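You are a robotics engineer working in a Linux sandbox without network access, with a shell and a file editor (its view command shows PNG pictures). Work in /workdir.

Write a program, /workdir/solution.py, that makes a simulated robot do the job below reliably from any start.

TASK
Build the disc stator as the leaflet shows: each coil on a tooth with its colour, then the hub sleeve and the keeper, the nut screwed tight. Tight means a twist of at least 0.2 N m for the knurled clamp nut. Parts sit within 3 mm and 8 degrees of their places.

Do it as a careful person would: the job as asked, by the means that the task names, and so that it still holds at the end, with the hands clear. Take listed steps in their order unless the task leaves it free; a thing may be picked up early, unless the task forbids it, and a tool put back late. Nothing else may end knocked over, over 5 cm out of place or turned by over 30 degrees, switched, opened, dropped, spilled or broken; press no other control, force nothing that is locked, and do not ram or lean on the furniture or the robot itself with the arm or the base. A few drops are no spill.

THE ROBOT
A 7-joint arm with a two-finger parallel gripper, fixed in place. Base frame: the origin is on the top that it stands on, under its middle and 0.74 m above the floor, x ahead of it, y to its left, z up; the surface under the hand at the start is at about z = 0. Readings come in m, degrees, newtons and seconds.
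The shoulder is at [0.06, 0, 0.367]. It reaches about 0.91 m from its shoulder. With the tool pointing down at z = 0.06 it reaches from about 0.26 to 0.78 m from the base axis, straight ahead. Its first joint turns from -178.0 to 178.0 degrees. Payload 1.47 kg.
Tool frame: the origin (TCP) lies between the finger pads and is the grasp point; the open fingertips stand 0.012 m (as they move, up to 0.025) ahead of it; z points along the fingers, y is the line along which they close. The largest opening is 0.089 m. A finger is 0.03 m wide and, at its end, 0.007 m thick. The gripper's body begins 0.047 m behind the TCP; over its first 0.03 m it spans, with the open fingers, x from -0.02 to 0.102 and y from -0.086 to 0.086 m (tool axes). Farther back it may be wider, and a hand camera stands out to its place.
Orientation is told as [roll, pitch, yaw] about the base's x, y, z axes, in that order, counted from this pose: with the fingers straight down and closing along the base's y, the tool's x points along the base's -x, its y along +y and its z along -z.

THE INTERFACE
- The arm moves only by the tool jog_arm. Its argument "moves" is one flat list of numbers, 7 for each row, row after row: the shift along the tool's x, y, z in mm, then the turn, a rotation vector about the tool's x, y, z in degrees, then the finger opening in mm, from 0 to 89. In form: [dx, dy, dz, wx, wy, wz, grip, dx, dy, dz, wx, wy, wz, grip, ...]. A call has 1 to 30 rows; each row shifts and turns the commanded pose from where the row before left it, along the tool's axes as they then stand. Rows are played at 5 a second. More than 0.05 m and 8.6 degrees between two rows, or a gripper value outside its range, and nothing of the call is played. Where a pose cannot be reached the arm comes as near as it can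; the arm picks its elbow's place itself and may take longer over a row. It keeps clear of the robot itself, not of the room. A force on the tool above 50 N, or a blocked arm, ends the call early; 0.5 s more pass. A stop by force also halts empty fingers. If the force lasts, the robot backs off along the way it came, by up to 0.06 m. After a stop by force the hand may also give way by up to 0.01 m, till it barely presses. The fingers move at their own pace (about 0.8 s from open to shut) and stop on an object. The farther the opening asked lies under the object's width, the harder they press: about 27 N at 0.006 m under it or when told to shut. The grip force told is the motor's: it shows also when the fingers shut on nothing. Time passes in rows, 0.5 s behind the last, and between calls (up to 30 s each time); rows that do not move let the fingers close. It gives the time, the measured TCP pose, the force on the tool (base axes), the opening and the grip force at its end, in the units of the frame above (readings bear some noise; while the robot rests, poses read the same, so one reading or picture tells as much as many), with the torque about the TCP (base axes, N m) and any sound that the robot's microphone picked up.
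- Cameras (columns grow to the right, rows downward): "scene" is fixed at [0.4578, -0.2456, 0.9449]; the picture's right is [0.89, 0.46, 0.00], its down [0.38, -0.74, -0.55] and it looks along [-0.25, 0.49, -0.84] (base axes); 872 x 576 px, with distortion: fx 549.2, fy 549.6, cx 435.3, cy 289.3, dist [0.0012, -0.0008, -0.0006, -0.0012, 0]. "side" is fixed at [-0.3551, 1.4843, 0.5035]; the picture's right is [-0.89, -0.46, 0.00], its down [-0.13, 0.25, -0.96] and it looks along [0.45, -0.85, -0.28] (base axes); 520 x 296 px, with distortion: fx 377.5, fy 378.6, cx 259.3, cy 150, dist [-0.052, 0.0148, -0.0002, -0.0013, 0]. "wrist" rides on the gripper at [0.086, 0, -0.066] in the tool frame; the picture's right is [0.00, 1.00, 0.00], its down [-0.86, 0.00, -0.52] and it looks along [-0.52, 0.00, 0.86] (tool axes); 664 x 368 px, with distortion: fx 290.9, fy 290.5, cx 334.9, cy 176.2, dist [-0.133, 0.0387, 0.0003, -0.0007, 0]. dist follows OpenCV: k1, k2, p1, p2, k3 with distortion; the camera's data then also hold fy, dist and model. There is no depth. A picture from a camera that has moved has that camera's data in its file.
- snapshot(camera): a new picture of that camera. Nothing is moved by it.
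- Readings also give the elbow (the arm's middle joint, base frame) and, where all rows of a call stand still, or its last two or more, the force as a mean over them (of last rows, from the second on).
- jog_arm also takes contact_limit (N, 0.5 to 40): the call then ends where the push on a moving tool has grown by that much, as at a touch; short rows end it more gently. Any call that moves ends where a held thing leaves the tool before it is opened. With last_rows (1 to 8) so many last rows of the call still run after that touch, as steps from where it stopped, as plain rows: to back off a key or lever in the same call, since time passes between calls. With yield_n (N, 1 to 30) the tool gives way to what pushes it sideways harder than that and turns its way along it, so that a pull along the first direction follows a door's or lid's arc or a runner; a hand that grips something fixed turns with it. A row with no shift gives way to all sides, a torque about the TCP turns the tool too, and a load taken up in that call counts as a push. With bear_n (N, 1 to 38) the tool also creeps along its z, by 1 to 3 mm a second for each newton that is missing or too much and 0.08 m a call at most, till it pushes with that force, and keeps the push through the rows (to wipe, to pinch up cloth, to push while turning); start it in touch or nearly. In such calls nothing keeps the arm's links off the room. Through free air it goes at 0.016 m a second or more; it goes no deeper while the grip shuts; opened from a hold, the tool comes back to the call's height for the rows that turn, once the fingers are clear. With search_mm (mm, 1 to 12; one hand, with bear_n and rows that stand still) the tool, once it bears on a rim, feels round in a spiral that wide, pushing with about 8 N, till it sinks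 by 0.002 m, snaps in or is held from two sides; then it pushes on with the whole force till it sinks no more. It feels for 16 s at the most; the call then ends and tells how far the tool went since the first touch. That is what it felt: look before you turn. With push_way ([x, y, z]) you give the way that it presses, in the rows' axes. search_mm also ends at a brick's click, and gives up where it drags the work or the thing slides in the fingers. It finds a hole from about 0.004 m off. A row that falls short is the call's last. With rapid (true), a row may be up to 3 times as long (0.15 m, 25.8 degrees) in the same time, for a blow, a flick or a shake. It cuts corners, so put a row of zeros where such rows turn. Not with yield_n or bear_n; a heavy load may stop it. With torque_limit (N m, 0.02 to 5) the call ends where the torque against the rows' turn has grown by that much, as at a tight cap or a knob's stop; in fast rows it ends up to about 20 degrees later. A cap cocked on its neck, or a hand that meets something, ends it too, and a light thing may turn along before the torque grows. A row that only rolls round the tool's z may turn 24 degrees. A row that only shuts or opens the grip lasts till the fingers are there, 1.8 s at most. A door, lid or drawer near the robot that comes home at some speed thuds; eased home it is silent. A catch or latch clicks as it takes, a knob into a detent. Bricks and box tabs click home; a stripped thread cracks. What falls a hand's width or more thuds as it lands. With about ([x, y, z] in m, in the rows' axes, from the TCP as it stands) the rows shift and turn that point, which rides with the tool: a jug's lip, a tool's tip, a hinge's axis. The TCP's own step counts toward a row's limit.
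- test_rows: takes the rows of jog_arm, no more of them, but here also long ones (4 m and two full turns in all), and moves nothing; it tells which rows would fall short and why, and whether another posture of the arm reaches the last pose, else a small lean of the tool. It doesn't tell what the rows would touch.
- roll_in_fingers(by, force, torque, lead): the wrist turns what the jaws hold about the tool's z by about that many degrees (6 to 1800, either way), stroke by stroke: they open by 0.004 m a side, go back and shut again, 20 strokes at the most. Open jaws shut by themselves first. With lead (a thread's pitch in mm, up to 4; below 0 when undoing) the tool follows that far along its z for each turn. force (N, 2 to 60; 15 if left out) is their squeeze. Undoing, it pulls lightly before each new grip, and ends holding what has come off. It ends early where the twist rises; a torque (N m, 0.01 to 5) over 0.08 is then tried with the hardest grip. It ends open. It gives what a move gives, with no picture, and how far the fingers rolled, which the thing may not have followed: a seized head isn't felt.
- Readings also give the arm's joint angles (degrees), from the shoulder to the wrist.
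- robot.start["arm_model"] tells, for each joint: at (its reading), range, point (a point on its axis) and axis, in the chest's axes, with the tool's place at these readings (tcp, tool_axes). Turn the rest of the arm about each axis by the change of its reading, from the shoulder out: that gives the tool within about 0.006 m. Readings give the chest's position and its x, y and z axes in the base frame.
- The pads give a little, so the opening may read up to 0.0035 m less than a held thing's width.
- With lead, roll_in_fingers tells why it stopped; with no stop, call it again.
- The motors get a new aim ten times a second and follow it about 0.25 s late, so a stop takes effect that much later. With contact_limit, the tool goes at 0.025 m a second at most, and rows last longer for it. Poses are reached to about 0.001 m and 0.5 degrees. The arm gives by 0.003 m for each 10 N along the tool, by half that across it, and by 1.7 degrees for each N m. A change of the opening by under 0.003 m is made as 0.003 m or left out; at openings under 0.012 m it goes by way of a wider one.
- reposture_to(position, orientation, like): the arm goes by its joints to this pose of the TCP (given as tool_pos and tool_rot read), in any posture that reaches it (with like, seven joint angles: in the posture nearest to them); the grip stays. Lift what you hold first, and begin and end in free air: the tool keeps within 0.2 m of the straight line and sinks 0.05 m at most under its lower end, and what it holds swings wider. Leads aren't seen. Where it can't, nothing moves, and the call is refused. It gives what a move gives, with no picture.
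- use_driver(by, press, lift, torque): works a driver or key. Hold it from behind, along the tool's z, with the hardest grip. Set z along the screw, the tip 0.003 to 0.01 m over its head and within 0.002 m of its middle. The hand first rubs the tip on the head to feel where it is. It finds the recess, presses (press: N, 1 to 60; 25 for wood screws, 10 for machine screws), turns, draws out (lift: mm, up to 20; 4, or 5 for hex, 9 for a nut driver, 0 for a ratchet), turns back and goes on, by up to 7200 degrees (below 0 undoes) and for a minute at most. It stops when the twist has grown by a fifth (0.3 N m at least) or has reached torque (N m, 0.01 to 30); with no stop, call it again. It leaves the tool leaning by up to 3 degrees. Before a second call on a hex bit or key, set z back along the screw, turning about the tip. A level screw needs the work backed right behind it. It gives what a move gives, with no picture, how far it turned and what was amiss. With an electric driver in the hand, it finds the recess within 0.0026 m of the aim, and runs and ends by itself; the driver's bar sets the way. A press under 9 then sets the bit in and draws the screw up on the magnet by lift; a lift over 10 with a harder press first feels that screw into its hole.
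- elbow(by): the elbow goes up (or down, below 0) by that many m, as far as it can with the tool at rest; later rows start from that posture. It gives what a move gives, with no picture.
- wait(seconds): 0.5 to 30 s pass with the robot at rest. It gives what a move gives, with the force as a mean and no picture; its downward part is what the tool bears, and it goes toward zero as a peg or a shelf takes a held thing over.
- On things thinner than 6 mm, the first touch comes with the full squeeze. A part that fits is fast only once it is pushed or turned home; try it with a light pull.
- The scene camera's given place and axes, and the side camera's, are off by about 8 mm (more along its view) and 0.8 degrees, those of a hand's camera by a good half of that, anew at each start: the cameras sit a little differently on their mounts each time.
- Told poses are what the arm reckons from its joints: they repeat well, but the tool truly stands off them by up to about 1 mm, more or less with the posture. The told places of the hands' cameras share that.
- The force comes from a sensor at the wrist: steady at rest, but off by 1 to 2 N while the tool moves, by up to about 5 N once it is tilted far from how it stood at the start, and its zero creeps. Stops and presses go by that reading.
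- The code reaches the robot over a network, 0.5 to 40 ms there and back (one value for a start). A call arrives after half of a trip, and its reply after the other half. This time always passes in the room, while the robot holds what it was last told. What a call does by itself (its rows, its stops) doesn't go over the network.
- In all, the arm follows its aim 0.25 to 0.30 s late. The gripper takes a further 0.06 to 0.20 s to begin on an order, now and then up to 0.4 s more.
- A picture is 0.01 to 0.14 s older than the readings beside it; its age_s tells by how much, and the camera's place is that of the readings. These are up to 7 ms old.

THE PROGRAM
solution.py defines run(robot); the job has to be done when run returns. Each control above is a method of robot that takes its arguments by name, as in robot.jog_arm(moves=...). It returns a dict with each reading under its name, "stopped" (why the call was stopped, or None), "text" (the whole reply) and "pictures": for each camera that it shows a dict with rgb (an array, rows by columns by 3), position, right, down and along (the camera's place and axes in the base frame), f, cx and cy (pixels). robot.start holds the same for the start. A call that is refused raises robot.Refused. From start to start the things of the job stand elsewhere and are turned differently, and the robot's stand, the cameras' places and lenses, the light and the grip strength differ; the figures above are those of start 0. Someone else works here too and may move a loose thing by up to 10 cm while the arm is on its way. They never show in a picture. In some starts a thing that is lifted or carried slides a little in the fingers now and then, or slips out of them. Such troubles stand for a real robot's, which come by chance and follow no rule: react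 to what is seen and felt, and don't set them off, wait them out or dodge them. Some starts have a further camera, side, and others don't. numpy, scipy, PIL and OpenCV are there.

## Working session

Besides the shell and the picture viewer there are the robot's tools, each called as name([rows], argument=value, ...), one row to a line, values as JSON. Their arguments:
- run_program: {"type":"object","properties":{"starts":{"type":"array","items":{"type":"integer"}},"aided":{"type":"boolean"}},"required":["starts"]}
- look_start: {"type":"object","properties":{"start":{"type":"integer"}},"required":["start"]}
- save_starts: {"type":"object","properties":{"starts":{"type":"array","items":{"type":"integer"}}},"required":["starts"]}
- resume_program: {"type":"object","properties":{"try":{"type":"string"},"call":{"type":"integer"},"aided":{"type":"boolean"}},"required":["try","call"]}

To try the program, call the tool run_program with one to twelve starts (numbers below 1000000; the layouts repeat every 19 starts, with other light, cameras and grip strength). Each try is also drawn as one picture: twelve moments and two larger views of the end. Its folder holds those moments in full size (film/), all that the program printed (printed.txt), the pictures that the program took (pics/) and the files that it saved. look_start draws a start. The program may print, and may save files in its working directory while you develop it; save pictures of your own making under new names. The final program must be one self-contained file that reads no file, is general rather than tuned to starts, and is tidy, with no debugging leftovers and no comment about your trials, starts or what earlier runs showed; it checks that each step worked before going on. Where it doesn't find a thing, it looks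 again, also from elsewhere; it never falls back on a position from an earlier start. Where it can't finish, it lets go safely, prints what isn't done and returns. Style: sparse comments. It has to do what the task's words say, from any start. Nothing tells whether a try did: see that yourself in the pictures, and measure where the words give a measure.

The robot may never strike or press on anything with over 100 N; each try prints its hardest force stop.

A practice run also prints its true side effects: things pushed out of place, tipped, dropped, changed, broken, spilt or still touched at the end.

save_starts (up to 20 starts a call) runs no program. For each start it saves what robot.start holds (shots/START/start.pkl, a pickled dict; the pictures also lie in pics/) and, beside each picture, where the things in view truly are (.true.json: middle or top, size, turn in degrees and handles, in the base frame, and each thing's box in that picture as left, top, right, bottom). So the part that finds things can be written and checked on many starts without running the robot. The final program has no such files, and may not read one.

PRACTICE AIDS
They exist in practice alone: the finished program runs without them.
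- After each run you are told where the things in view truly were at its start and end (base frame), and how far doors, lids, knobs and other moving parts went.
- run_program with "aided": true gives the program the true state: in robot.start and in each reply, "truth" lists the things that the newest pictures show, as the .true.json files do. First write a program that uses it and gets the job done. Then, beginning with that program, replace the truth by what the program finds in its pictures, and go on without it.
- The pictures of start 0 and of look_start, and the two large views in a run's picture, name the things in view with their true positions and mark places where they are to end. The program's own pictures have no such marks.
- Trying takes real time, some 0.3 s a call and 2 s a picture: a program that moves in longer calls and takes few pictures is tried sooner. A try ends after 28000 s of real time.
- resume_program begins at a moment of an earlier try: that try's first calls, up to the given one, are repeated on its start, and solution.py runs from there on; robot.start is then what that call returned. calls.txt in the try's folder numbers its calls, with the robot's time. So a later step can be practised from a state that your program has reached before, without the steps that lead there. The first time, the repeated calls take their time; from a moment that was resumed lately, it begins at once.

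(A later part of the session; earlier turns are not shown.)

run_program(starts=[167,166,1014,1015,1016,1017,1018,1019], aided=true)

```text
start 167: the program ran to its end; ended at 552 s after 391 calls; force stops 0; side effects: none; picture: runs/026_start167/film.png
truly, at the start (base frame, m): toothed stator disc middle [0.35, 0.085, 0.029], turned -67.0 degrees; red coil middle [0.156, 0.123, 0.01], turned 35.0 degrees; yellow coil middle [0.602, 0.176, 0.01], turned 55.0 degrees; blue coil middle [0.203, 0.365, 0.01], turned 150.0 degrees; red coil middle [0.571, 0.262, 0.01], turned -36.0 degrees; yellow coil middle [0.236, 0.264, 0.01], turned -115.0 degrees; blue coil middle [0.694, 0.059, 0.01], turned -178.0 degrees; red coil middle [-0.127, 0.281, 0.01], turned 51.0 degrees; yellow coil middle [0.106, 0.371, 0.01], turned -160.0 degrees; blue coil middle [0.369, 0.251, 0.01], turned 113.0 degrees; hub sleeve middle [0.742, 0.147, 0.01], turned -66.0 degrees; coil keeper middle [0.057, 0.248, 0.009], turned -32.0 degrees; knurled clamp nut middle [0.408, 0.37, 0.008], turned -5.0 degrees
truly, at the end (base frame, m): toothed stator disc middle [0.35, 0.085, 0.029], turned -67.0 degrees; red coil middle [0.357, 0.143, 0.022], turned 83.0 degrees; yellow coil middle [0.318, 0.135, 0.022], turned 122.0 degrees; blue coil middle [0.394, 0.125, 0.022], turned 43.0 degrees; red coil middle [0.397, 0.049, 0.022], turned -38.0 degrees; yellow coil middle [0.323, 0.032, 0.022], turned -117.0 degrees; blue coil middle [0.363, 0.027, 0.022], turned -77.0 degrees; red coil middle [0.295, 0.062, 0.022], turned -157.0 degrees; yellow coil middle [0.408, 0.087, 0.022], turned 3.0 degrees; blue coil middle [0.293, 0.103, 0.022], turned 162.0 degrees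; hub sleeve middle [0.35, 0.085, 0.022], turned -64.0 degrees; coil keeper middle [0.35, 0.085, 0.041], turned -100.0 degrees; knurled clamp nut middle [0.35, 0.085, 0.058], turned 99.0 degrees
The stator is built and the nut is tight.
real 590 s, cpu 46 s

start 166: the program ran to its end; ended at 273 s after 239 calls; force stops 0; side effects: none; picture: runs/026_start166/film.png
truly, at the start (base frame, m): toothed stator disc middle [0.446, -0.26, 0.029], turned 163.0 degrees; red coil middle [0.241, -0.281, 0.01], turned -166.0 degrees; yellow coil middle [0.6, -0.145, 0.01], turned -151.0 degrees; blue coil middle [0.484, -0.104, 0.01], turned 4.0 degrees; red coil middle [0.632, -0.336, 0.01], turned 68.0 degrees; yellow coil middle [0.178, -0.174, 0.01], turned -48.0 degrees; blue coil middle [0.704, -0.23, 0.01], turned -8.0 degrees; red coil middle [0.214, -0.037, 0.01], turned 123.0 degrees; yellow coil middle [0.162, 0.071, 0.01], turned 32.0 degrees; blue coil middle [0.685, -0.016, 0.01], turned 47.0 degrees; hub sleeve middle [0.85, -0.107, 0.01], turned -168.0 degrees; coil keeper middle [0.036, -0.183, 0.009], turned -134.0 degrees; knurled clamp nut middle [0.794, -0.228, 0.008], turned -169.0 degrees; leaflet middle [0.423, 0.127, 0.133], turned -2.0 degrees
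truly, at the end (base frame, m): toothed stator disc middle [0.446, -0.26, 0.029], turned 163.0 degrees; red coil middle [0.389, -0.274, 0.022], turned -167.0 degrees; yellow coil middle [0.412, -0.307, 0.022], turned -126.0 degrees; blue coil middle [0.484, -0.104, 0.01], turned 4.0 degrees; red coil middle [0.464, -0.204, 0.022], turned 73.0 degrees; yellow coil middle [0.505, -0.267, 0.022], turned -7.0 degrees; blue coil middle [0.704, -0.23, 0.01], turned -8.0 degrees; red coil middle [0.486, -0.303, 0.022], turned -47.0 degrees; yellow coil middle [0.162, 0.071, 0.01], turned 32.0 degrees; blue coil middle [0.685, -0.016, 0.01], turned 47.0 degrees; hub sleeve middle [0.85, -0.107, 0.01], turned -168.0 degrees; coil keeper middle [0.036, -0.183, 0.009], turned -134.0 degrees; knurled clamp nut middle [0.794, -0.228, 0.008], turned -169.0 degrees; leaflet middle [0.423, 0.127, 0.133], turned -2.0 degrees
Stopped: there is no room to take the yellow part. Not done: 1 x yellow, 3 x blue, 1 x sleeve, 1 x keeper, 1 x nut, tightening the nut.
real 306 s, cpu 78 s

start 1014: the program ran to its end; ended at 766 s after 489 calls; force stops 0; side effects: none; picture: runs/026_start1014/film.png
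truly, at the start (base frame, m): toothed stator disc middle [0.233, 0.413, 0.029], turned -112.0 degrees; red coil middle [0.241, 0.614, 0.01], turned -2.0 degrees; yellow coil middle [0.262, 0.11, 0.01], turned 30.0 degrees; blue coil middle [0.17, 0.634, 0.01], turned -2.0 degrees; red coil middle [0.063, 0.266, 0.01], turned 87.0 degrees; yellow coil middle [0.415, 0.518, 0.01], turned -51.0 degrees; blue coil middle [0.283, 0.011, 0.01], turned 101.0 degrees; red coil middle [0.399, 0.74, 0.01], turned 154.0 degrees; yellow coil middle [0.343, 0.606, 0.01], turned -33.0 degrees; blue coil middle [0.433, 0.313, 0.01], turned -148.0 degrees; hub sleeve middle [0.359, 0.201, 0.01], turned -160.0 degrees; coil keeper middle [0.274, 0.756, 0.009], turned -62.0 degrees; knurled clamp nut middle [0.351, 0.143, 0.008], turned 122.0 degrees; leaflet middle [0.586, 0.48, 0.133], turned -90.0 degrees
truly, at the end (base frame, m): toothed stator disc middle [0.232, 0.409, 0.029], turned -111.0 degrees; red coil middle [0.241, 0.351, 0.022], turned -80.0 degrees; yellow coil middle [0.176, 0.391, 0.022], turned -161.0 degrees; blue coil middle [0.291, 0.409, 0.022], turned -1.0 degrees; red coil middle [0.278, 0.447, 0.022], turned 39.0 degrees; yellow coil middle [0.243, 0.468, 0.022], turned 79.0 degrees; blue coil middle [0.201, 0.359, 0.022], turned -121.0 degrees; red coil middle [0.177, 0.431, 0.022], turned 159.0 degrees; yellow coil middle [0.276, 0.371, 0.022], turned -41.0 degrees; blue coil middle [0.203, 0.461, 0.022], turned 120.0 degrees; hub sleeve middle [0.232, 0.41, 0.022], turned -76.0 degrees; coil keeper middle [0.232, 0.409, 0.041], turned -84.0 degrees; knurled clamp nut middle [0.232, 0.409, 0.058], turned -62.0 degrees; leaflet middle [0.586, 0.48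, 0.133], turned -90.0 degrees
> DROP sleeve r 0.000 [([0.257, 0.414, 0.026], 90)] 340.4
> fallen sleeve 0.85 [0.257 0.412 0.028] 85 368.7
> fallen sleeve 0.74 [0.4   0.391 0.016] 87 420.4
> DROP keeper r 0.001 [([0.21, 0.418, 0.06], 22)] 492.4
> fallen keeper 0.82 [0.209 0.418 0.061] 22 521.4
The stator is built and the nut is tight.
real 872 s, cpu 86 s

start 1015: the program ran to its end; ended at 545 s after 388 calls; force stops 0; side effects: none; picture: runs/026_start1015/film.png
truly, at the start (base frame, m): toothed stator disc middle [0.272, -0.297, 0.029], turned -168.0 degrees; red coil middle [0.201, -0.152, 0.01], turned 5.0 degrees; yellow coil middle [0.161, -0.635, 0.01], turned 144.0 degrees; blue coil middle [0.405, 0.15, 0.01], turned 176.0 degrees; red coil middle [0.272, -0.465, 0.01], turned -39.0 degrees; yellow coil middle [0.279, -0.07, 0.01], turned -5.0 degrees; blue coil middle [0.321, -0.541, 0.01], turned -8.0 degrees; red coil middle [0.356, -0.022, 0.01], turned -131.0 degrees; yellow coil middle [0.445, -0.302, 0.01], turned -110.0 degrees; blue coil middle [0.422, -0.553, 0.01], turned 7.0 degrees; hub sleeve middle [0.162, -0.54, 0.01], turned 180.0 degrees; coil keeper middle [0.178, -0.005, 0.009], turned -123.0 degrees; knurled clamp nut middle [0.382, -0.49, 0.008], turned -164.0 degrees
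truly, at the end (base frame, m): toothed stator disc middle [0.267, -0.297, 0.029], turned -167.0 degrees; red coil middle [0.254, -0.239, 0.022], turned 104.0 degrees; yellow coil middle [0.221, -0.261, 0.022], turned 143.0 degrees; blue coil middle [0.209, -0.3, 0.022], turned -177.0 degrees; red coil middle [0.324, -0.314, 0.022], turned -17.0 degrees; yellow coil middle [0.322, -0.273, 0.022], turned 23.0 degrees; blue coil middle [0.294, -0.244, 0.022], turned 63.0 degrees; red coil middle [0.225, -0.337, 0.022], turned -137.0 degrees; yellow coil middle [0.26, -0.355, 0.022], turned -97.0 degrees; blue coil middle [0.3, -0.346, 0.022], turned -57.0 degrees; hub sleeve middle [0.268, -0.297, 0.022], turned -145.0 degrees; coil keeper middle [0.267, -0.297, 0.041], turned -173.0 degrees; knurled clamp nut middle [0.267, -0.297, 0.058], turned -31.0 degrees; leaflet middle [0.604, -0.303, 0.133], turned -93.0 degrees
> DROP yellow r 0.059 [] 212.1
The stator is built and the nut is tight.
real 584 s, cpu 48 s

start 1016: the program ran to its end; ended at 35 s after 34 calls; force stops 0; side effects: none; picture: runs/026_start1016/film.png
truly, at the start (base frame, m): toothed stator disc middle [0.28, -0.403, 0.029], turned -92.0 degrees; red coil middle [0.556, -0.084, 0.01], turned -103.0 degrees; yellow coil middle [0.286, -0.606, 0.01], turned -99.0 degrees; blue coil middle [0.294, -0.227, 0.01], turned -109.0 degrees; red coil middle [0.118, -0.573, 0.01], turned 50.0 degrees; yellow coil middle [0.412, -0.331, 0.01], turned 13.0 degrees; blue coil middle [0.322, -0.698, 0.01], turned -74.0 degrees; red coil middle [0.369, -0.125, 0.01], turned 176.0 degrees; yellow coil middle [0.389, -0.258, 0.01], turned -161.0 degrees; blue coil middle [0.113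, -0.397, 0.01], turned -144.0 degrees; hub sleeve middle [0.397, -0.611, 0.01], turned -100.0 degrees; coil keeper middle [0.289, 0.02, 0.009], turned -73.0 degrees; knurled clamp nut middle [0.413, -0.468, 0.008], turned 112.0 degrees
truly, at the end (base frame, m): toothed stator disc middle [0.28, -0.403, 0.029], turned -92.0 degrees; red coil middle [0.556, -0.084, 0.01], turned -103.0 degrees; yellow coil middle [0.286, -0.606, 0.01], turned -99.0 degrees; blue coil middle [0.294, -0.227, 0.01], turned -109.0 degrees; red coil middle [0.118, -0.573, 0.01], turned 50.0 degrees; yellow coil middle [0.412, -0.331, 0.01], turned 13.0 degrees; blue coil middle [0.322, -0.698, 0.01], turned -74.0 degrees; red coil middle [0.369, -0.125, 0.01], turned 176.0 degrees; yellow coil middle [0.389, -0.258, 0.01], turned -161.0 degrees; blue coil middle [0.113, -0.397, 0.01], turned -144.0 degrees; hub sleeve middle [0.397, -0.611, 0.01], turned -100.0 degrees; coil keeper middle [0.289, 0.02, 0.009], turned -73.0 degrees; knurled clamp nut middle [0.413, -0.468, 0.008], turned 112.0 degrees; large square core middle [0.387, 0.275, 0.013], turned -65.0 degrees; small square core middle [0.295, 0.233, 0.013], turned -80.0 degrees; medium square core middle [0.302, 0.335, 0.013], turned -105.0 degrees
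Stopped: there is no room to fit a red part. Not done: 3 x red, 3 x yellow, 3 x blue, 1 x sleeve, 1 x keeper, 1 x nut, tightening the nut.
real 85 s, cpu 27 s

start 1017: the program ran to its end; ended at 1462 s after 1016 calls; force stops 0; side effects: none; picture: runs/026_start1017/film.png
truly, at the start (base frame, m): toothed stator disc middle [0.159, -0.212, 0.029], turned 166.0 degrees; red coil middle [0.16, 0.067, 0.01], turned 9.0 degrees; yellow coil middle [0.477, -0.364, 0.01], turned 172.0 degrees; blue coil middle [0.223, 0.411, 0.01], turned -132.0 degrees; red coil middle [0.353, -0.222, 0.01], turned -65.0 degrees; yellow coil middle [0.208, 0.162, 0.01], turned -77.0 degrees; blue coil middle [0.253, -0.389, 0.01], turned -60.0 degrees; red coil middle [0.381, 0.299, 0.01], turned -60.0 degrees; yellow coil middle [0.434, 0.196, 0.01], turned 57.0 degrees; blue coil middle [0.373, 0.061, 0.01], turned -164.0 degrees; hub sleeve middle [0.327, -0.364, 0.01], turned -145.0 degrees; coil keeper middle [0.142, 0.268, 0.009], turned -55.0 degrees; knurled clamp nut middle [0.168, -0.48, 0.008], turned -72.0 degrees
truly, at the end (base frame, m): toothed stator disc middle [0.148, -0.219, 0.029], turned 163.0 degrees; red coil middle [0.166, -0.162, 0.022], turned 73.0 degrees; yellow coil middle [0.113, -0.266, 0.022], turned -127.0 degrees; blue coil middle [0.096, -0.191, 0.022], turned 153.0 degrees; red coil middle [0.091, -0.231, 0.022], turned -167.0 degrees; yellow coil middle [0.125, -0.164, 0.022], turned 113.0 degrees; blue coil middle [0.151, -0.278, 0.022], turned -87.0 degrees; red coil middle [0.188, -0.262, 0.022], turned -47.0 degrees; yellow coil middle [0.206, -0.226, 0.022], turned -8.0 degrees; blue coil middle [0.197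, -0.187, 0.022], turned 33.0 degrees; hub sleeve middle [0.148, -0.219, 0.022], turned 57.0 degrees; coil keeper middle [0.148, -0.218, 0.041], turned 100.0 degrees; knurled clamp nut middle [0.148, -0.219, 0.058], turned -13.0 degrees
> DROP sleeve r 0.051 [] 380.1
> DROP keeper r 0.099 [] 442.6
> DROP nut r 0.001 [([0.162, -0.258, 0.044], 178)] 477.2
> fallen nut 0.71 [ 0.162 -0.258  0.043] 1 505.2
> fallen nut 0.43 [ 0.201 -0.203  0.046] 143 526.9
> fallen nut 0.50 [ 0.113 -0.178  0.044] 124 547.6
> fallen nut 0.79 [ 0.162 -0.258  0.043] 0 661.8
> DROP nut r 0.001 [([0.136, -0.258, 0.044], 178)] 692.4
> fallen nut 0.64 [ 0.136 -0.258  0.043] 1 729.7
> fallen nut 0.53 [ 0.144 -0.163  0.045] 123 751.5
> fallen nut 0.38 [ 0.111 -0.177  0.044] 122 773.7
> fallen nut 0.70 [ 0.137 -0.258  0.044] 176 893.7
> fallen nut 0.61 [ 0.137 -0.258  0.043] 179 914.4
> fallen nut 0.91 [ 0.183 -0.352  0.015] 87 1188.0
The stator is built and the nut is tight.
real 1531 s, cpu 218 s

start 1018: the program ran to its end; ended at 1270 s after 883 calls; force stops 1, the hardest at 50 N; side effects: none; picture: runs/026_start1018/film.png
truly, at the start (base frame, m): toothed stator disc middle [0.231, 0.348, 0.029], turned 0.0 degrees; red coil middle [0.188, 0.177, 0.01], turned 172.0 degrees; yellow coil middle [0.562, 0.488, 0.01], turned 157.0 degrees; blue coil middle [0.048, 0.42, 0.01], turned 40.0 degrees; red coil middle [0.497, 0.103, 0.01], turned 135.0 degrees; yellow coil middle [-0.079, 0.368, 0.01], turned -119.0 degrees; blue coil middle [0.458, 0.394, 0.01], turned 67.0 degrees; red coil middle [-0.212, 0.389, 0.01], turned 126.0 degrees; yellow coil middle [0.05, 0.319, 0.01], turned -6.0 degrees; blue coil middle [0.283, 0.185, 0.01], turned -49.0 degrees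; hub sleeve middle [0.472, 0.179, 0.01], turned -28.0 degrees; coil keeper middle [-0.038, 0.26, 0.009], turned -9.0 degrees; knurled clamp nut middle [0.365, 0.151, 0.008], turned -136.0 degrees; leaflet middle [0.11, 0.574, 0.133], turned 1.0 degrees
truly, at the end (base frame, m): toothed stator disc middle [0.309, 0.363, 0.029], turned -2.0 degrees; red coil middle [0.362, 0.391, 0.022], turned 28.0 degrees; yellow coil middle [0.25, 0.356, 0.022], turned -172.0 degrees; blue coil middle [0.27, 0.32, 0.022], turned -132.0 degrees; red coil middle [0.26, 0.395, 0.022], turned 148.0 degrees; yellow coil middle [0.331, 0.418, 0.022], turned 67.0 degrees; blue coil middle [0.291, 0.419, 0.022], turned 108.0 degrees; red coil middle [0.307, 0.304, 0.022], turned -91.0 degrees; yellow coil middle [0.346, 0.317, 0.022], turned -52.0 degrees; blue coil middle [0.367, 0.351, 0.022], turned -12.0 degrees; hub sleeve middle [0.309, 0.363, 0.022], turned -52.0 degrees; coil keeper middle [0.309, 0.363, 0.041], turned -66.0 degrees; knurled clamp nut middle [0.309, 0.363, 0.058], turned 160.0 degrees; leaflet middle [0.11, 0.574, 0.133], turned 1.0 degrees
> DROP yellow r 0.115 [] 236.2
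> DROP sleeve r 0.001 [([0.241, 0.326, 0.026], 90)] 364.8
> fallen sleeve 0.94 [0.242 0.325 0.026] 90 391.1
> drag [0.246 0.333 0.062] [ 0.069 -0.04   0.   ] [  1.  15. -16.] 18.9 0.0052 [-0.4, -0.2, 1.8]
> fallen sleeve 0.89 [0.242 0.325 0.027] 90 448.8
> fallen sleeve 0.72 [0.358 0.37  0.025] 53 506.1
> fallen sleeve 0.71 [0.358 0.371 0.025] 50 544.1
> fallen sleeve 0.71 [0.357 0.371 0.024] 49 586.4
> fallen sleeve 0.83 [0.373 0.468 0.015] 86 607.5
> DROP keeper r 0.192 [] 663.1
> DROP nut r 0.034 [] 699.8
> DROP nut r 0.001 [([0.318, 0.329, 0.044], 179)] 712.3
> fallen nut 0.69 [0.317 0.329 0.043] 2 743.3
> fallen nut 0.39 [0.24  0.369 0.051] 140 764.9
> fallen nut 0.38 [0.34  0.414 0.046] 139 785.3
> fallen nut 0.68 [0.317 0.329 0.043] 1 881.2
> fallen nut 0.35 [0.242 0.368 0.048] 142 903.1
> fallen nut 0.91 [0.137 0.376 0.015] 88 988.7
The stator is built and the nut is tight.
real 1525 s, cpu 227 s

start 1019: the program ran to its end; ended at 839 s after 599 calls; force stops 0; side effects: none; picture: runs/026_start1019/film.png
truly, at the start (base frame, m): toothed stator disc middle [0.417, -0.028, 0.029], turned -45.0 degrees; red coil middle [0.57, 0.013, 0.01], turned 30.0 degrees; yellow coil middle [0.286, -0.167, 0.01], turned 150.0 degrees; blue coil middle [0.254, 0.078, 0.01], turned 95.0 degrees; red coil middle [0.597, -0.094, 0.01], turned -151.0 degrees; yellow coil middle [0.358, 0.156, 0.01], turned 102.0 degrees; blue coil middle [0.697, -0.136, 0.01], turned -64.0 degrees; red coil middle [0.438, 0.282, 0.01], turned -154.0 degrees; yellow coil middle [0.185, 0.174, 0.01], turned 69.0 degrees; blue coil middle [0.45, -0.263, 0.01], turned -69.0 degrees; hub sleeve middle [0.624, -0.438, 0.01], turned 159.0 degrees; coil keeper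 middle [0.302, 0.437, 0.009], turned -145.0 degrees; knurled clamp nut middle [0.744, -0.209, 0.008], turned 172.0 degrees
truly, at the end (base frame, m): toothed stator disc middle [0.416, -0.028, 0.029], turned -46.0 degrees; red coil middle [0.402, 0.029, 0.022], turned 104.0 degrees; yellow coil middle [0.41, -0.086, 0.022], turned -96.0 degrees; blue coil middle [0.442, 0.026, 0.022], turned 64.0 degrees; red coil middle [0.373, -0.069, 0.022], turned -136.0 degrees; yellow coil middle [0.368, 0.007, 0.022], turned 144.0 degrees; blue coil middle [0.449, -0.076, 0.022], turned -56.0 degrees; red coil middle [0.472, -0.044, 0.022], turned -16.0 degrees; yellow coil middle [0.469, -0.003, 0.022], turned 24.0 degrees; blue coil middle [0.357, -0.032, 0.022], turned -176.0 degrees; hub sleeve middle [0.416, -0.028, 0.022], turned 150.0 degrees; coil keeper middle [0.416, -0.027, 0.041], turned 147.0 degrees; knurled clamp nut middle [0.416, -0.028, 0.058], turned -24.0 degrees; leaflet middle [0.681, 0.145, 0.133], turned -45.0 degrees
> DROP red r 0.135 [] 115.6
> DROP sleeve r 0.035 [([0.463, -0.112, 0.017], 51)] 340.4
> fallen sleeve 0.63 [ 0.394 -0.013  0.092] 54 367.2
> fallen sleeve 0.53 [ 0.475 -0.049  0.052] 41 386.2
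> fallen sleeve 0.74 [ 0.463 -0.113  0.016] 42 405.7
> DROP nut r 0.001 [([0.466, -0.059, 0.042], 168)] 501.6
> fallen nut 0.85 [ 0.467 -0.057  0.042] 29 529.3
> fallen nut 0.91 [0.374 0.14  0.014] 88 612.8
The stator is built and the nut is tight.
real 958 s, cpu 115 s
```

```bash
cd /workdir; ls; ls runs | tail -20; wc -l src/*; cat runs/026_start1016/dev.txt | head -60
```

```text
__pycache__
dev
pics
runs
shots
solution.py
src
start0
v
024_start12
024_start147
024_start8
025_start1007
025_start1008
025_start1010
025_start1012
025_start1013
025_start147
025_start148
025_start156
025_start165
026_start1014
026_start1015
026_start1016
026_start1017
026_start1018
026_start1019
026_start166
026_start167
   294 src/a_head.py
    89 src/b_arm.py
   109 src/c_view.py
   186 src/c_w_find.py
   132 src/c_x_fallen.py
   220 src/d_room.py
    99 src/e_grasp.py
   764 src/f_job.py
    14 src/g_run.py
    31 src/y_drop.py
    10 src/y_probe.py
    33 src/z_hook.py
  1981 total
cwd /workdir/runs/026_start1016
  elbow [-71. -34.  29.  21.  52.] [-64. -32.  22.  16.  51.] 
  elbow [-59. -16.  22.  24.   8.] [-59. -16.  22.  24.   7.] 
  elbow [-32. -18.  30.  33.   8.] [-32. -17.  30.  33.   8.] 
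  elbow [-37. -35.  29.  22.  52.] [-28. -32.  21.  16.  50.] 
  elbow [ -5. -35.  31.  23.  52.] [ -1. -34.  27.  20.  51.] 
cal 6 [ 7.1  5.1 -0.7  7.6  0.5  1.1] 0.23 [ 0.2797 -0.405   0.3184] brybrybry
[('kee', 0.95), ('sle', 0.94), ('nut', 0.89), ('blu', 0.88), ('yel', 0.88), ('blu', 0.87), ('red', 0.87), ('yel', 0.86), ('red', 0.83), ('red', 0.82), ('yel', 0.76), ('blu', 0.64)] True
  TROUBLE there is no room to fit a red part 35.1
  TROUBLE there is no room to fit a red part 35.1
  TROUBLE there is no room to fit a red part 35.1
  TROUBLE there is no room to fit a red part 35.1
  TROUBLE there is no room to fit a red part 35.1
  TROUBLE there is no room to fit a red part 35.1
  TROUBLE there is no room to fit a red part 35.1
  TROUBLE there is no room to fit a red part 35.1
  TROUBLE there is no room to fit a red part 35.1
  TROUBLE there is no room to fit a red part 35.1
", line 1872, in build
    self.persist(lambda: self.add(kind), self.recover, 10)
    ~~~~~~~~~~~~^^^^^^^^^^^^^^^^^^^^^^^^^^^^^^^^^^^^^^^^^^
  File "solution.py", line 1843, in persist
    return step()
  File "solution.py", line 1872, in <lambda>
    self.persist(lambda: self.add(kind), self.recover, 10)
                         ~~~~~~~~^^^^^^
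  File "solution.py", line 1863, in add
    self.fit_part(kind)
    ~~~~~~~~~~~~~^^^^^^
  File "solution.py", line 1786, in fit_part
    raise Trouble(f"there is no room to fit a {kind.name} part")
<run_path>.Trouble: there is no room to fit a red part

Stopped: there is no room to fit a red part. Not done: 3 x red, 3 x yellow, 3 x blue, 1 x sleeve, 1 x keeper, 1 x nut, tightening the nut.
real 85 s, cpu 27 s
```

```bash
cd /workdir; cat src/a_head.py src/b_arm.py
```

```text
"""Builds the disc stator: nine coils by colour, the hub sleeve, the keeper and the clamp nut."""
import heapq
from contextlib import suppress
from dataclasses import dataclass
from functools import lru_cache
from itertools import product

import cv2
import numpy as np
from scipy.ndimage import gaussian_filter1d, median_filter
from scipy.optimize import least_squares
from scipy.spatial.transform import Rotation

rad = np.radians
norm = np.linalg.norm
FLIP = np.diag([1.0, -1.0, -1.0])

# The robot
SHOULDER = np.array([0.06, 0.0, 0.367])
UPPER_ARM, FOREARM, WRIST_BACK, WRIST_ASIDE = 0.2977, 0.3512, 0.247, 0.076
PLATE = np.array([[-0.135, -0.135, 0.075], [0.14, 0.215, 0.10]])
PILLARS = [(0.0, 0.0, 0.12, 0.075), (0.06, 0.0, 0.068, 0.42),
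           (-0.10, 0.17, 0.027, 2.0), (-0.10, 0.17, 0.043, 0.115)]  # x, y, radius, top
MAX_TWIST = rad(150)
CAMERA = np.array([0.086, 0.0, -0.066])
UPRIGHT = [(0.477, 0.37), (0.464, 0.31), (0.44, 0.252), (0.408, 0.20), (0.367, 0.155)]  # reach, height at joint 2 = 0

# The things; each one's frame lies in the middle of its underside
LEAFLET_WIDTH, LEAFLET_DEPTH, LEAFLET_RIDGE, LEAFLET_TOP = 0.42, 0.193, 0.153, 0.265
DISC_RADIUS, DISC_FLOOR, TOOTH_TOP, STUD_TOP = 0.085, 0.012, 0.0358, 0.058
TOOTH_CIRCLE, DOT_CIRCLE, DOT_RADIUS = 0.0595, 0.0634, 0.0075
TOOTH_ANGLES = rad(40.0) * np.arange(9)
COIL_HOLE = np.array([[-0.0145, -0.0075], [0.0145, -0.01807], [0.0145, 0.01807], [-0.0145, 0.0075]])
COIL_RIM, COIL_WALL = 0.00514, 0.0065
NUT_PITCH, COLLAR_RADIUS, COLLAR_HEIGHT = 0.00125, 0.009, 0.004
COLOURS = ("red", "yellow", "blue")


@dataclass(frozen=True)
class Kind:
    name: str
    count: int
    height: float
    radius: float
    seat: float
    width: float
    face: float = 0.0
    bore: float = 0.0

    @property
    def coil(self):
        return self.name in COLOURS


COILS = [Kind(colour, 3, 0.020, 0.030, DISC_FLOOR, 0.042) for colour in COLOURS]
SLEEVE = Kind("sleeve", 1, 0.020, 0.014, DISC_FLOOR, 0.028, 0.0137, 0.0054)
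KEEPER = Kind("keeper", 1, 0.018, 0.0425, 0.032, 0.0334, 0.0167, 0.0046)
NUT = Kind("nut", 1, 0.016, 0.014, 0.050, 0.0275, 0.0135, 0.0046)
KINDS = COILS + [SLEEVE, KEEPER, NUT]


@dataclass(eq=False)
class Part:
    kind: Kind
    pose: np.ndarray
    score: float = 0.0
    staged: bool = False
    fallen: bool = False

    @property
    def middle(self):
        return self.pose[:3, 3] + self.pose[:3, 2] * self.kind.height / 2


class Trouble(Exception):
    """A step went wrong and may be tried again."""


class Lost(Trouble):
    """A part cannot be found anywhere."""


# ---------------------------------------------------------------- frames

def frame(position=(0.0, 0.0, 0.0), rotation=None):
    pose = np.eye(4)
    pose[:3, 3] = position
    if rotation is not None:
        pose[:3, :3] = rotation
    return pose


def turn(vector):
    return cv2.Rodrigues(np.asarray(vector, float))[0]


def flat(x, y, yaw=0.0, z=0.0):
    return frame((x, y, z), turn((0, 0, yaw)))


def nudge(six):
    return frame(six[:3], turn(six[3:]))


def as_six(pose):
    return np.r_[pose[:3, 3], Rotation.from_matrix(pose[:3, :3]).as_rotvec()]


def inverse(pose):
    return frame(-pose[:3, 3] @ pose[:3, :3], pose[:3, :3].T)


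def place(pose, points):
    return points @ np.swapaxes(pose[..., :3, :3], -1, -2) + pose[..., None, :3, 3]


def raised(pose, by):
    return frame((0, 0, by)) @ pose


def backed(tool, by):
    """A tool pose drawn back as straight upward as can be done without moving along the fingers' closing line."""
    way = (0, 0, 1) - tool[2, 1] * tool[:3, 1]
    return frame(by * way / norm(way)) @ tool


def yaw_of(pose):
    return np.arctan2(pose[1, 0], pose[0, 0])


def tilt_of(pose):
    return np.arccos(min(1.0, abs(pose[2, 2])))


def apart(a, b):
    return norm(a[:2, 3] - b[:2, 3])


def wrap(angle):
    return (angle + np.pi) % (2 * np.pi) - np.pi


def ring(radius, z=0.0, count=24):
    angles = np.linspace(0, 2 * np.pi, count, endpoint=False)
    return np.c_[radius * np.cos(angles), radius * np.sin(angles), np.full(count, z)]


def pose_at(polar):
    """Tool poses from rows of (bearing, reach, height, twist, lean outward, lean sideways)."""
    bearing, reach, height, twist, outward, sideways = np.atleast_2d(polar).T
    zero = np.zeros_like(bearing)
    rotation = (Rotation.from_rotvec(np.c_[zero, zero, bearing])
                * Rotation.from_rotvec(np.c_[sideways, -outward, zero])
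                * Rotation.from_rotvec(np.c_[zero, zero, -twist]))
    poses = np.tile(np.eye(4), (len(bearing), 1, 1))
    poses[:, :3, :3] = rotation.as_matrix() @ FLIP
    poses[:, :3, 3] = np.c_[SHOULDER[0] + reach * np.cos(bearing), reach * np.sin(bearing), height]
    return poses


def polar_of(pose):
    x, y = pose[:2, 3] - SHOULDER[:2]
    bearing = np.arctan2(y, x)
    rotation = turn((0, 0, -bearing)) @ pose[:3, :3] @ FLIP
    lean = np.array([-rotation[1, 2], rotation[0, 2], 0.0])
    lean *= np.arccos(np.clip(rotation[2, 2], -1, 1)) / max(norm(lean), 1e-9)
    twist = -yaw_of(turn(-lean) @ rotation)
    return np.array([bearing, np.hypot(x, y), pose[2, 3], twist, -lean[1], lean[0]])


def sweep(a, b, step=0.04, angle=rad(8)):
    """Poses along the straight line between two polar poses, both ends included."""
    change = np.subtract(b, a)
    length = norm([change[0] * max(a[1], b[1]), change[1], change[2]])
    turning = abs(change[0] - change[3]) + norm(change[4:]) + abs(change[0]) * max(norm(a[4:]), norm(b[4:]))
    return pose_at(np.linspace(a, b, int(max(length / step, turning / angle)) + 2))


# ---------------------------------------------------------------- shapes

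def tip_ahead(opening):
    return np.interp(opening, [0, 0.028, 0.042, 0.055, 0.070, 0.089],
                     [0.0243, 0.0248, 0.0237, 0.0219, 0.0184, 0.0121])


def finger_blocks(opening):
    """One finger as stacked sections of (z, half width, inner y, outer y) in tool axes."""
    tip, half = tip_ahead(opening), opening / 2
    knuckle = np.interp(opening, [0, 0.036, 0.056, 0.089], [0.058, 0.069, 0.076, 0.087])
    level = np.interp(opening, [0.036, 0.056, 0.089], [-0.052, -0.058, -0.075])
    return [((tip, 0.015, half, half + 0.008), (tip - 0.030, 0.015, half, half + 0.013)),
            ((tip - 0.030, 0.016, half, half + 0.015), (tip - 0.052, 0.018, half, half + 0.023)),
            ((tip - 0.052, 0.016, half, half + 0.023), (level, 0.008, 0.02, knuckle)),
            ((level, 0.008, 0.02, knuckle), (-0.10, 0.008, 0.02, 0.055))]


def shell(low, high, spacing):
    """Points on the skin between two rectangles, each given as (z, x0, x1, y0, y1)."""
    def steps(length):
        return np.linspace(0, 1, int(np.ceil(abs(length) / spacing)) + 1)

    points = []
    levels = steps(high[0] - low[0])
    for share in levels:
        z, x0, x1, y0, y1 = np.add(low, share * np.subtract(high, low))
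        u, v = np.meshgrid(steps(x1 - x0), steps(y1 - y0))
        keep = (u % 1 == 0) | (v % 1 == 0) | (share == 0)
        points.append(np.c_[x0 + u[keep] * (x1 - x0), y0 + v[keep] * (y1 - y0), np.full(keep.sum(), z)])
    return np.vstack(points)


@lru_cache(maxsize=None)
def hand_points(opening_mm):
    finger = np.vstack([shell((a[0], -a[1], *a[1:]), (b[0], -b[1], *b[1:]), spacing)
                        for (a, b), spacing in zip(finger_blocks(opening_mm / 1000), (0.008, 0.013, 0.02, 0.02))])
    body = [((-0.047, -0.020, 0.020, -0.052, 0.052), (-0.075, -0.024, 0.024, -0.052, 0.052), 0.013),
            ((-0.090, -0.032, 0.032, -0.052, 0.052), (-0.155, -0.038, 0.038, -0.048, 0.048), 0.022),
            ((-0.086, -0.055, -0.032, -0.022, 0.022), (-0.124, -0.055, -0.032, -0.022, 0.022), 0.016),
            ((-0.068, 0.077, 0.111, -0.014, 0.014), (-0.104, 0.077, 0.111, -0.014, 0.014), 0.018),
            ((-0.105, 0.060, 0.095, -0.010, 0.010), (-0.135, 0.037, 0.050, -0.010, 0.010), 0.020)]
    return np.vstack([finger, finger * (1, -1, 1), ring(0.05, -0.17, 16), ring(0.042, -0.20, 12)]
                     + [shell(*block) for block in body])


def coil_edge(offset, z, count=8, inset=0.1):
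    """Points along the four sides of a coil's hole, moved outward, and their normals."""
    points, normals = [], []
    for a, b in zip(COIL_HOLE, np.roll(COIL_HOLE, -1, 0)):
        outward = np.array([b[1] - a[1], a[0] - b[0]]) / norm(b - a)
        for share in np.linspace(inset, 1 - inset, count):
            points.append([*(a + share * (b - a) + offset * outward), z])
            normals.append([*outward, 0.0])
    return np.array(points), np.array(normals)


COIL_SIDES = coil_edge(0.0, 0.0, 1, 0.5)


def beyond_hole(points):
    """How far points in a coil's frame lie outside of its hole."""
    middles, normals = COIL_SIDES
    return (points[..., :2] @ normals[:, :2].T - (middles * normals).sum(1)).max(-1)


@lru_cache(maxsize=None)
def outline(kind):
    if kind.coil:
        return np.vstack([coil_edge(COIL_WALL, z, 4, 0.0)[0] for z in (0.0, kind.height)])
    return np.vstack([ring(kind.radius, 0.0, 16), ring(kind.radius, 0.003, 16), ring(kind.face, kind.height, 16)])


def part_distance(part, points):
    local = place(inverse(part.pose), points)
    kind, radial, z = part.kind, norm(local[:, :2], axis=1), local[:, 2]
    if kind.coil:
        return np.maximum.reduce([beyond_hole(local) - COIL_WALL, radial - kind.radius, z - kind.height, -z])
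    foot, hub = np.maximum(radial - kind.radius, z - 0.004), np.maximum(radial - kind.face, z - kind.height)
    return np.maximum(np.minimum(foot, hub), -z)


def parts_distance(parts, points):
    """Distance to the nearest of these parts; infinite where none is near."""
    distance = np.full(len(points), np.inf)
    low = np.flatnonzero(points[:, 2] < 0.06 + max((part.pose[2, 3] for part in parts), default=0.0))
    for part in parts:
        near = low[norm(points[low, :2] - part.pose[:2, 3], axis=1) < 0.08]
        distance[near] = np.minimum(distance[near], part_distance(part, points[near]))
    return distance


def disc_distance(disc, points):
    """Distance to the bare disc: its plate, teeth and stud."""
    x, y, z = place(inverse(disc), points).T
    radial, angle = np.hypot(x, y), (np.arctan2(y, x) + rad(20)) % rad(40) - rad(20)
    tooth = beyond_hole(np.c_[radial * np.cos(angle) - TOOTH_CIRCLE, radial * np.sin(angle)])
    return np.minimum.reduce([np.maximum(radial - DISC_RADIUS, z - DISC_FLOOR), np.maximum(tooth, z - TOOTH_TOP),
                              np.maximum(radial - 0.004, z - STUD_TOP)])


def arm_balls(poses):
    """Middles of balls that cover wrist and forearm, the elbow, taken to be up, and the shoulder-wrist span."""
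    along = poses[:, :3, 2]
    neck = poses[:, :3, 3] - WRIST_BACK * along
    inward = (SHOULDER - neck) * (1, 1, 0)
    inward -= along * (inward * along).sum(1, keepdims=True)
    wrist = neck + WRIST_ASIDE * inward / norm(inward, axis=1, keepdims=True)
    span = norm(wrist - SHOULDER, axis=1, keepdims=True)
    line = (wrist - SHOULDER) / span
    up = (0, 0, 1) - line * line[:, 2:]
    foot = (span ** 2 + UPPER_ARM ** 2 - FOREARM ** 2) / (2 * span)
    rise = np.sqrt(np.maximum(UPPER_ARM ** 2 - foot ** 2, 0))
    elbow = SHOULDER + foot * line + rise * up / norm(up, axis=1, keepdims=True)
    balls = [neck, (neck + wrist) / 2] + [wrist + share * (elbow - wrist) for share in (0, 0.15, 0.3, 0.5, 0.7)]
    return np.stack(balls, 1), elbow, span[:, 0]


# ---------------------------------------------------------------- the arm

class Arm:
    def __init__(self, robot):
        self.robot = robot
        self.opening = 0.089
        self.wary = False
        self.read(robot.start)

    def read(self, reply):
        self.reply = reply
        rotation = Rotation.from_euler("xyz", reply["tool_rot"], degrees=True).as_matrix()
        self.pose = frame(reply["tool_pos"], rotation @ np.diag([-1.0, 1.0, -1.0]))
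        self.width = reply["grip_width"]
        return reply

    def rows(self, poses, opening):
        rows = []
        for a, b in zip(poses, poses[1:]):
            six = as_six(inverse(a) @ b)
            rows += [*(1000 * six[:3]), *np.degrees(six[3:]), 1000 * opening]
        return [float(value) for value in rows]

    def follow(self, poses, **options):
        """Goes from where the tool is through these poses; tells why it stopped, if it did."""
        for first in range(0, len(poses), 30):
            rows = self.rows([self.pose, *poses[first:first + 30]], self.opening)
            stopped = self.read(self.robot.jog_arm(moves=rows, **options))["stopped"]
            if stopped:
                return stopped
        return None

    def line(self, goal, step=0.03, **options):
        six = as_six(inverse(self.pose) @ goal)
        count = int(max(norm(six[:3]) / step, norm(six[3:]) / rad(8))) + 1
        return self.follow([self.pose @ nudge(six * (i + 1) / count) for i in range(count)], **options)

    def swing(self, polar):
        """Goes to a polar pose; once it has met something unforeseen, it does so slowly and stops at a touch."""
        return self.follow(sweep(polar_of(self.pose), polar)[1:], **({"contact_limit": 12} if self.wary else {}))

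    def grip(self, opening):
        self.opening = opening
        self.read(self.robot.jog_arm(moves=[0, 0, 0, 0, 0, 0, 1000 * opening]))

    def screw(self, down, angle, step=rad(8), **options):
        """Moves along and about the tool's z from the commanded pose, which under load is not the measured one."""
        count = max(1, int(np.ceil(abs(angle) / step)))
        row = [0, 0, 1000 * down / count, 0, 0, float(np.degrees(angle)) / count, 1000 * self.opening]
        return self.read(self.robot.jog_arm(moves=row * count, **options))["stopped"]

    def shortfall(self, poses, opening):
        return self.robot.test_rows(moves=self.rows([self.pose, *poses], opening)).get("would fall short")

    def unfold(self):
        """Rises from the start pose, untwists the wrist and draws in."""
        self.line(raised(self.pose, max(0.0, 0.38 - self.pose[2, 3])), step=0.04)
        bearing, reach, height, twist = polar_of(self.pose)[:4]
        self.swing([bearing, min(reach, 0.42), height, twist, 0, 0])
        self.screw(0.0, -rad(self.reply["joint angles"][6]), rad(15))
        self.raise_elbow()
        if self.skew > rad(45):
            self.swing([bearing, *UPRIGHT[0], 0, 0, 0])
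            self.straighten()
        self.swing([bearing, 0.30, height, 0, 0, 0])

    def raise_elbow(self):
        if self.skew > rad(20):
            before = np.round(self.reply["joint angles"])  # DEV
            with suppress(self.robot.Refused):
                self.read(self.robot.elbow(by=0.3))
            print("  elbow", before[[0, 1, 2, 4, 5]], np.round(self.reply["joint angles"])[[0, 1, 2, 4, 5]], self.reply["stopped"] or "")  # DEV

    def straighten(self):
        """Brings the joints to mid-range; with the upper arm upright the tool hardly stirs in that."""
        bearing, joints = float(np.degrees(polar_of(self.pose)[0])), self.reply["joint angles"]
        if self.skew > rad(10):
            with suppress(self.robot.Refused):
                self.read(self.robot.reposture_to(position=self.pose[:3, 3].tolist(), orientation=[0, 0, bearing % 360 - 180],
                                                  like=[bearing, 0, 0, joints[3], 0, 180 - joints[3], 0]))
            print("  straighten", np.round(joints), np.round(self.reply["joint angles"]), self.reply["stopped"] or "")  # DEV

    @property
    def skew(self):
        """How far elbow or forearm have wandered from mid-range."""
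        joints = self.reply["joint angles"]
        return rad(max(abs(joints[2]), abs(joints[4]) - 45))
```

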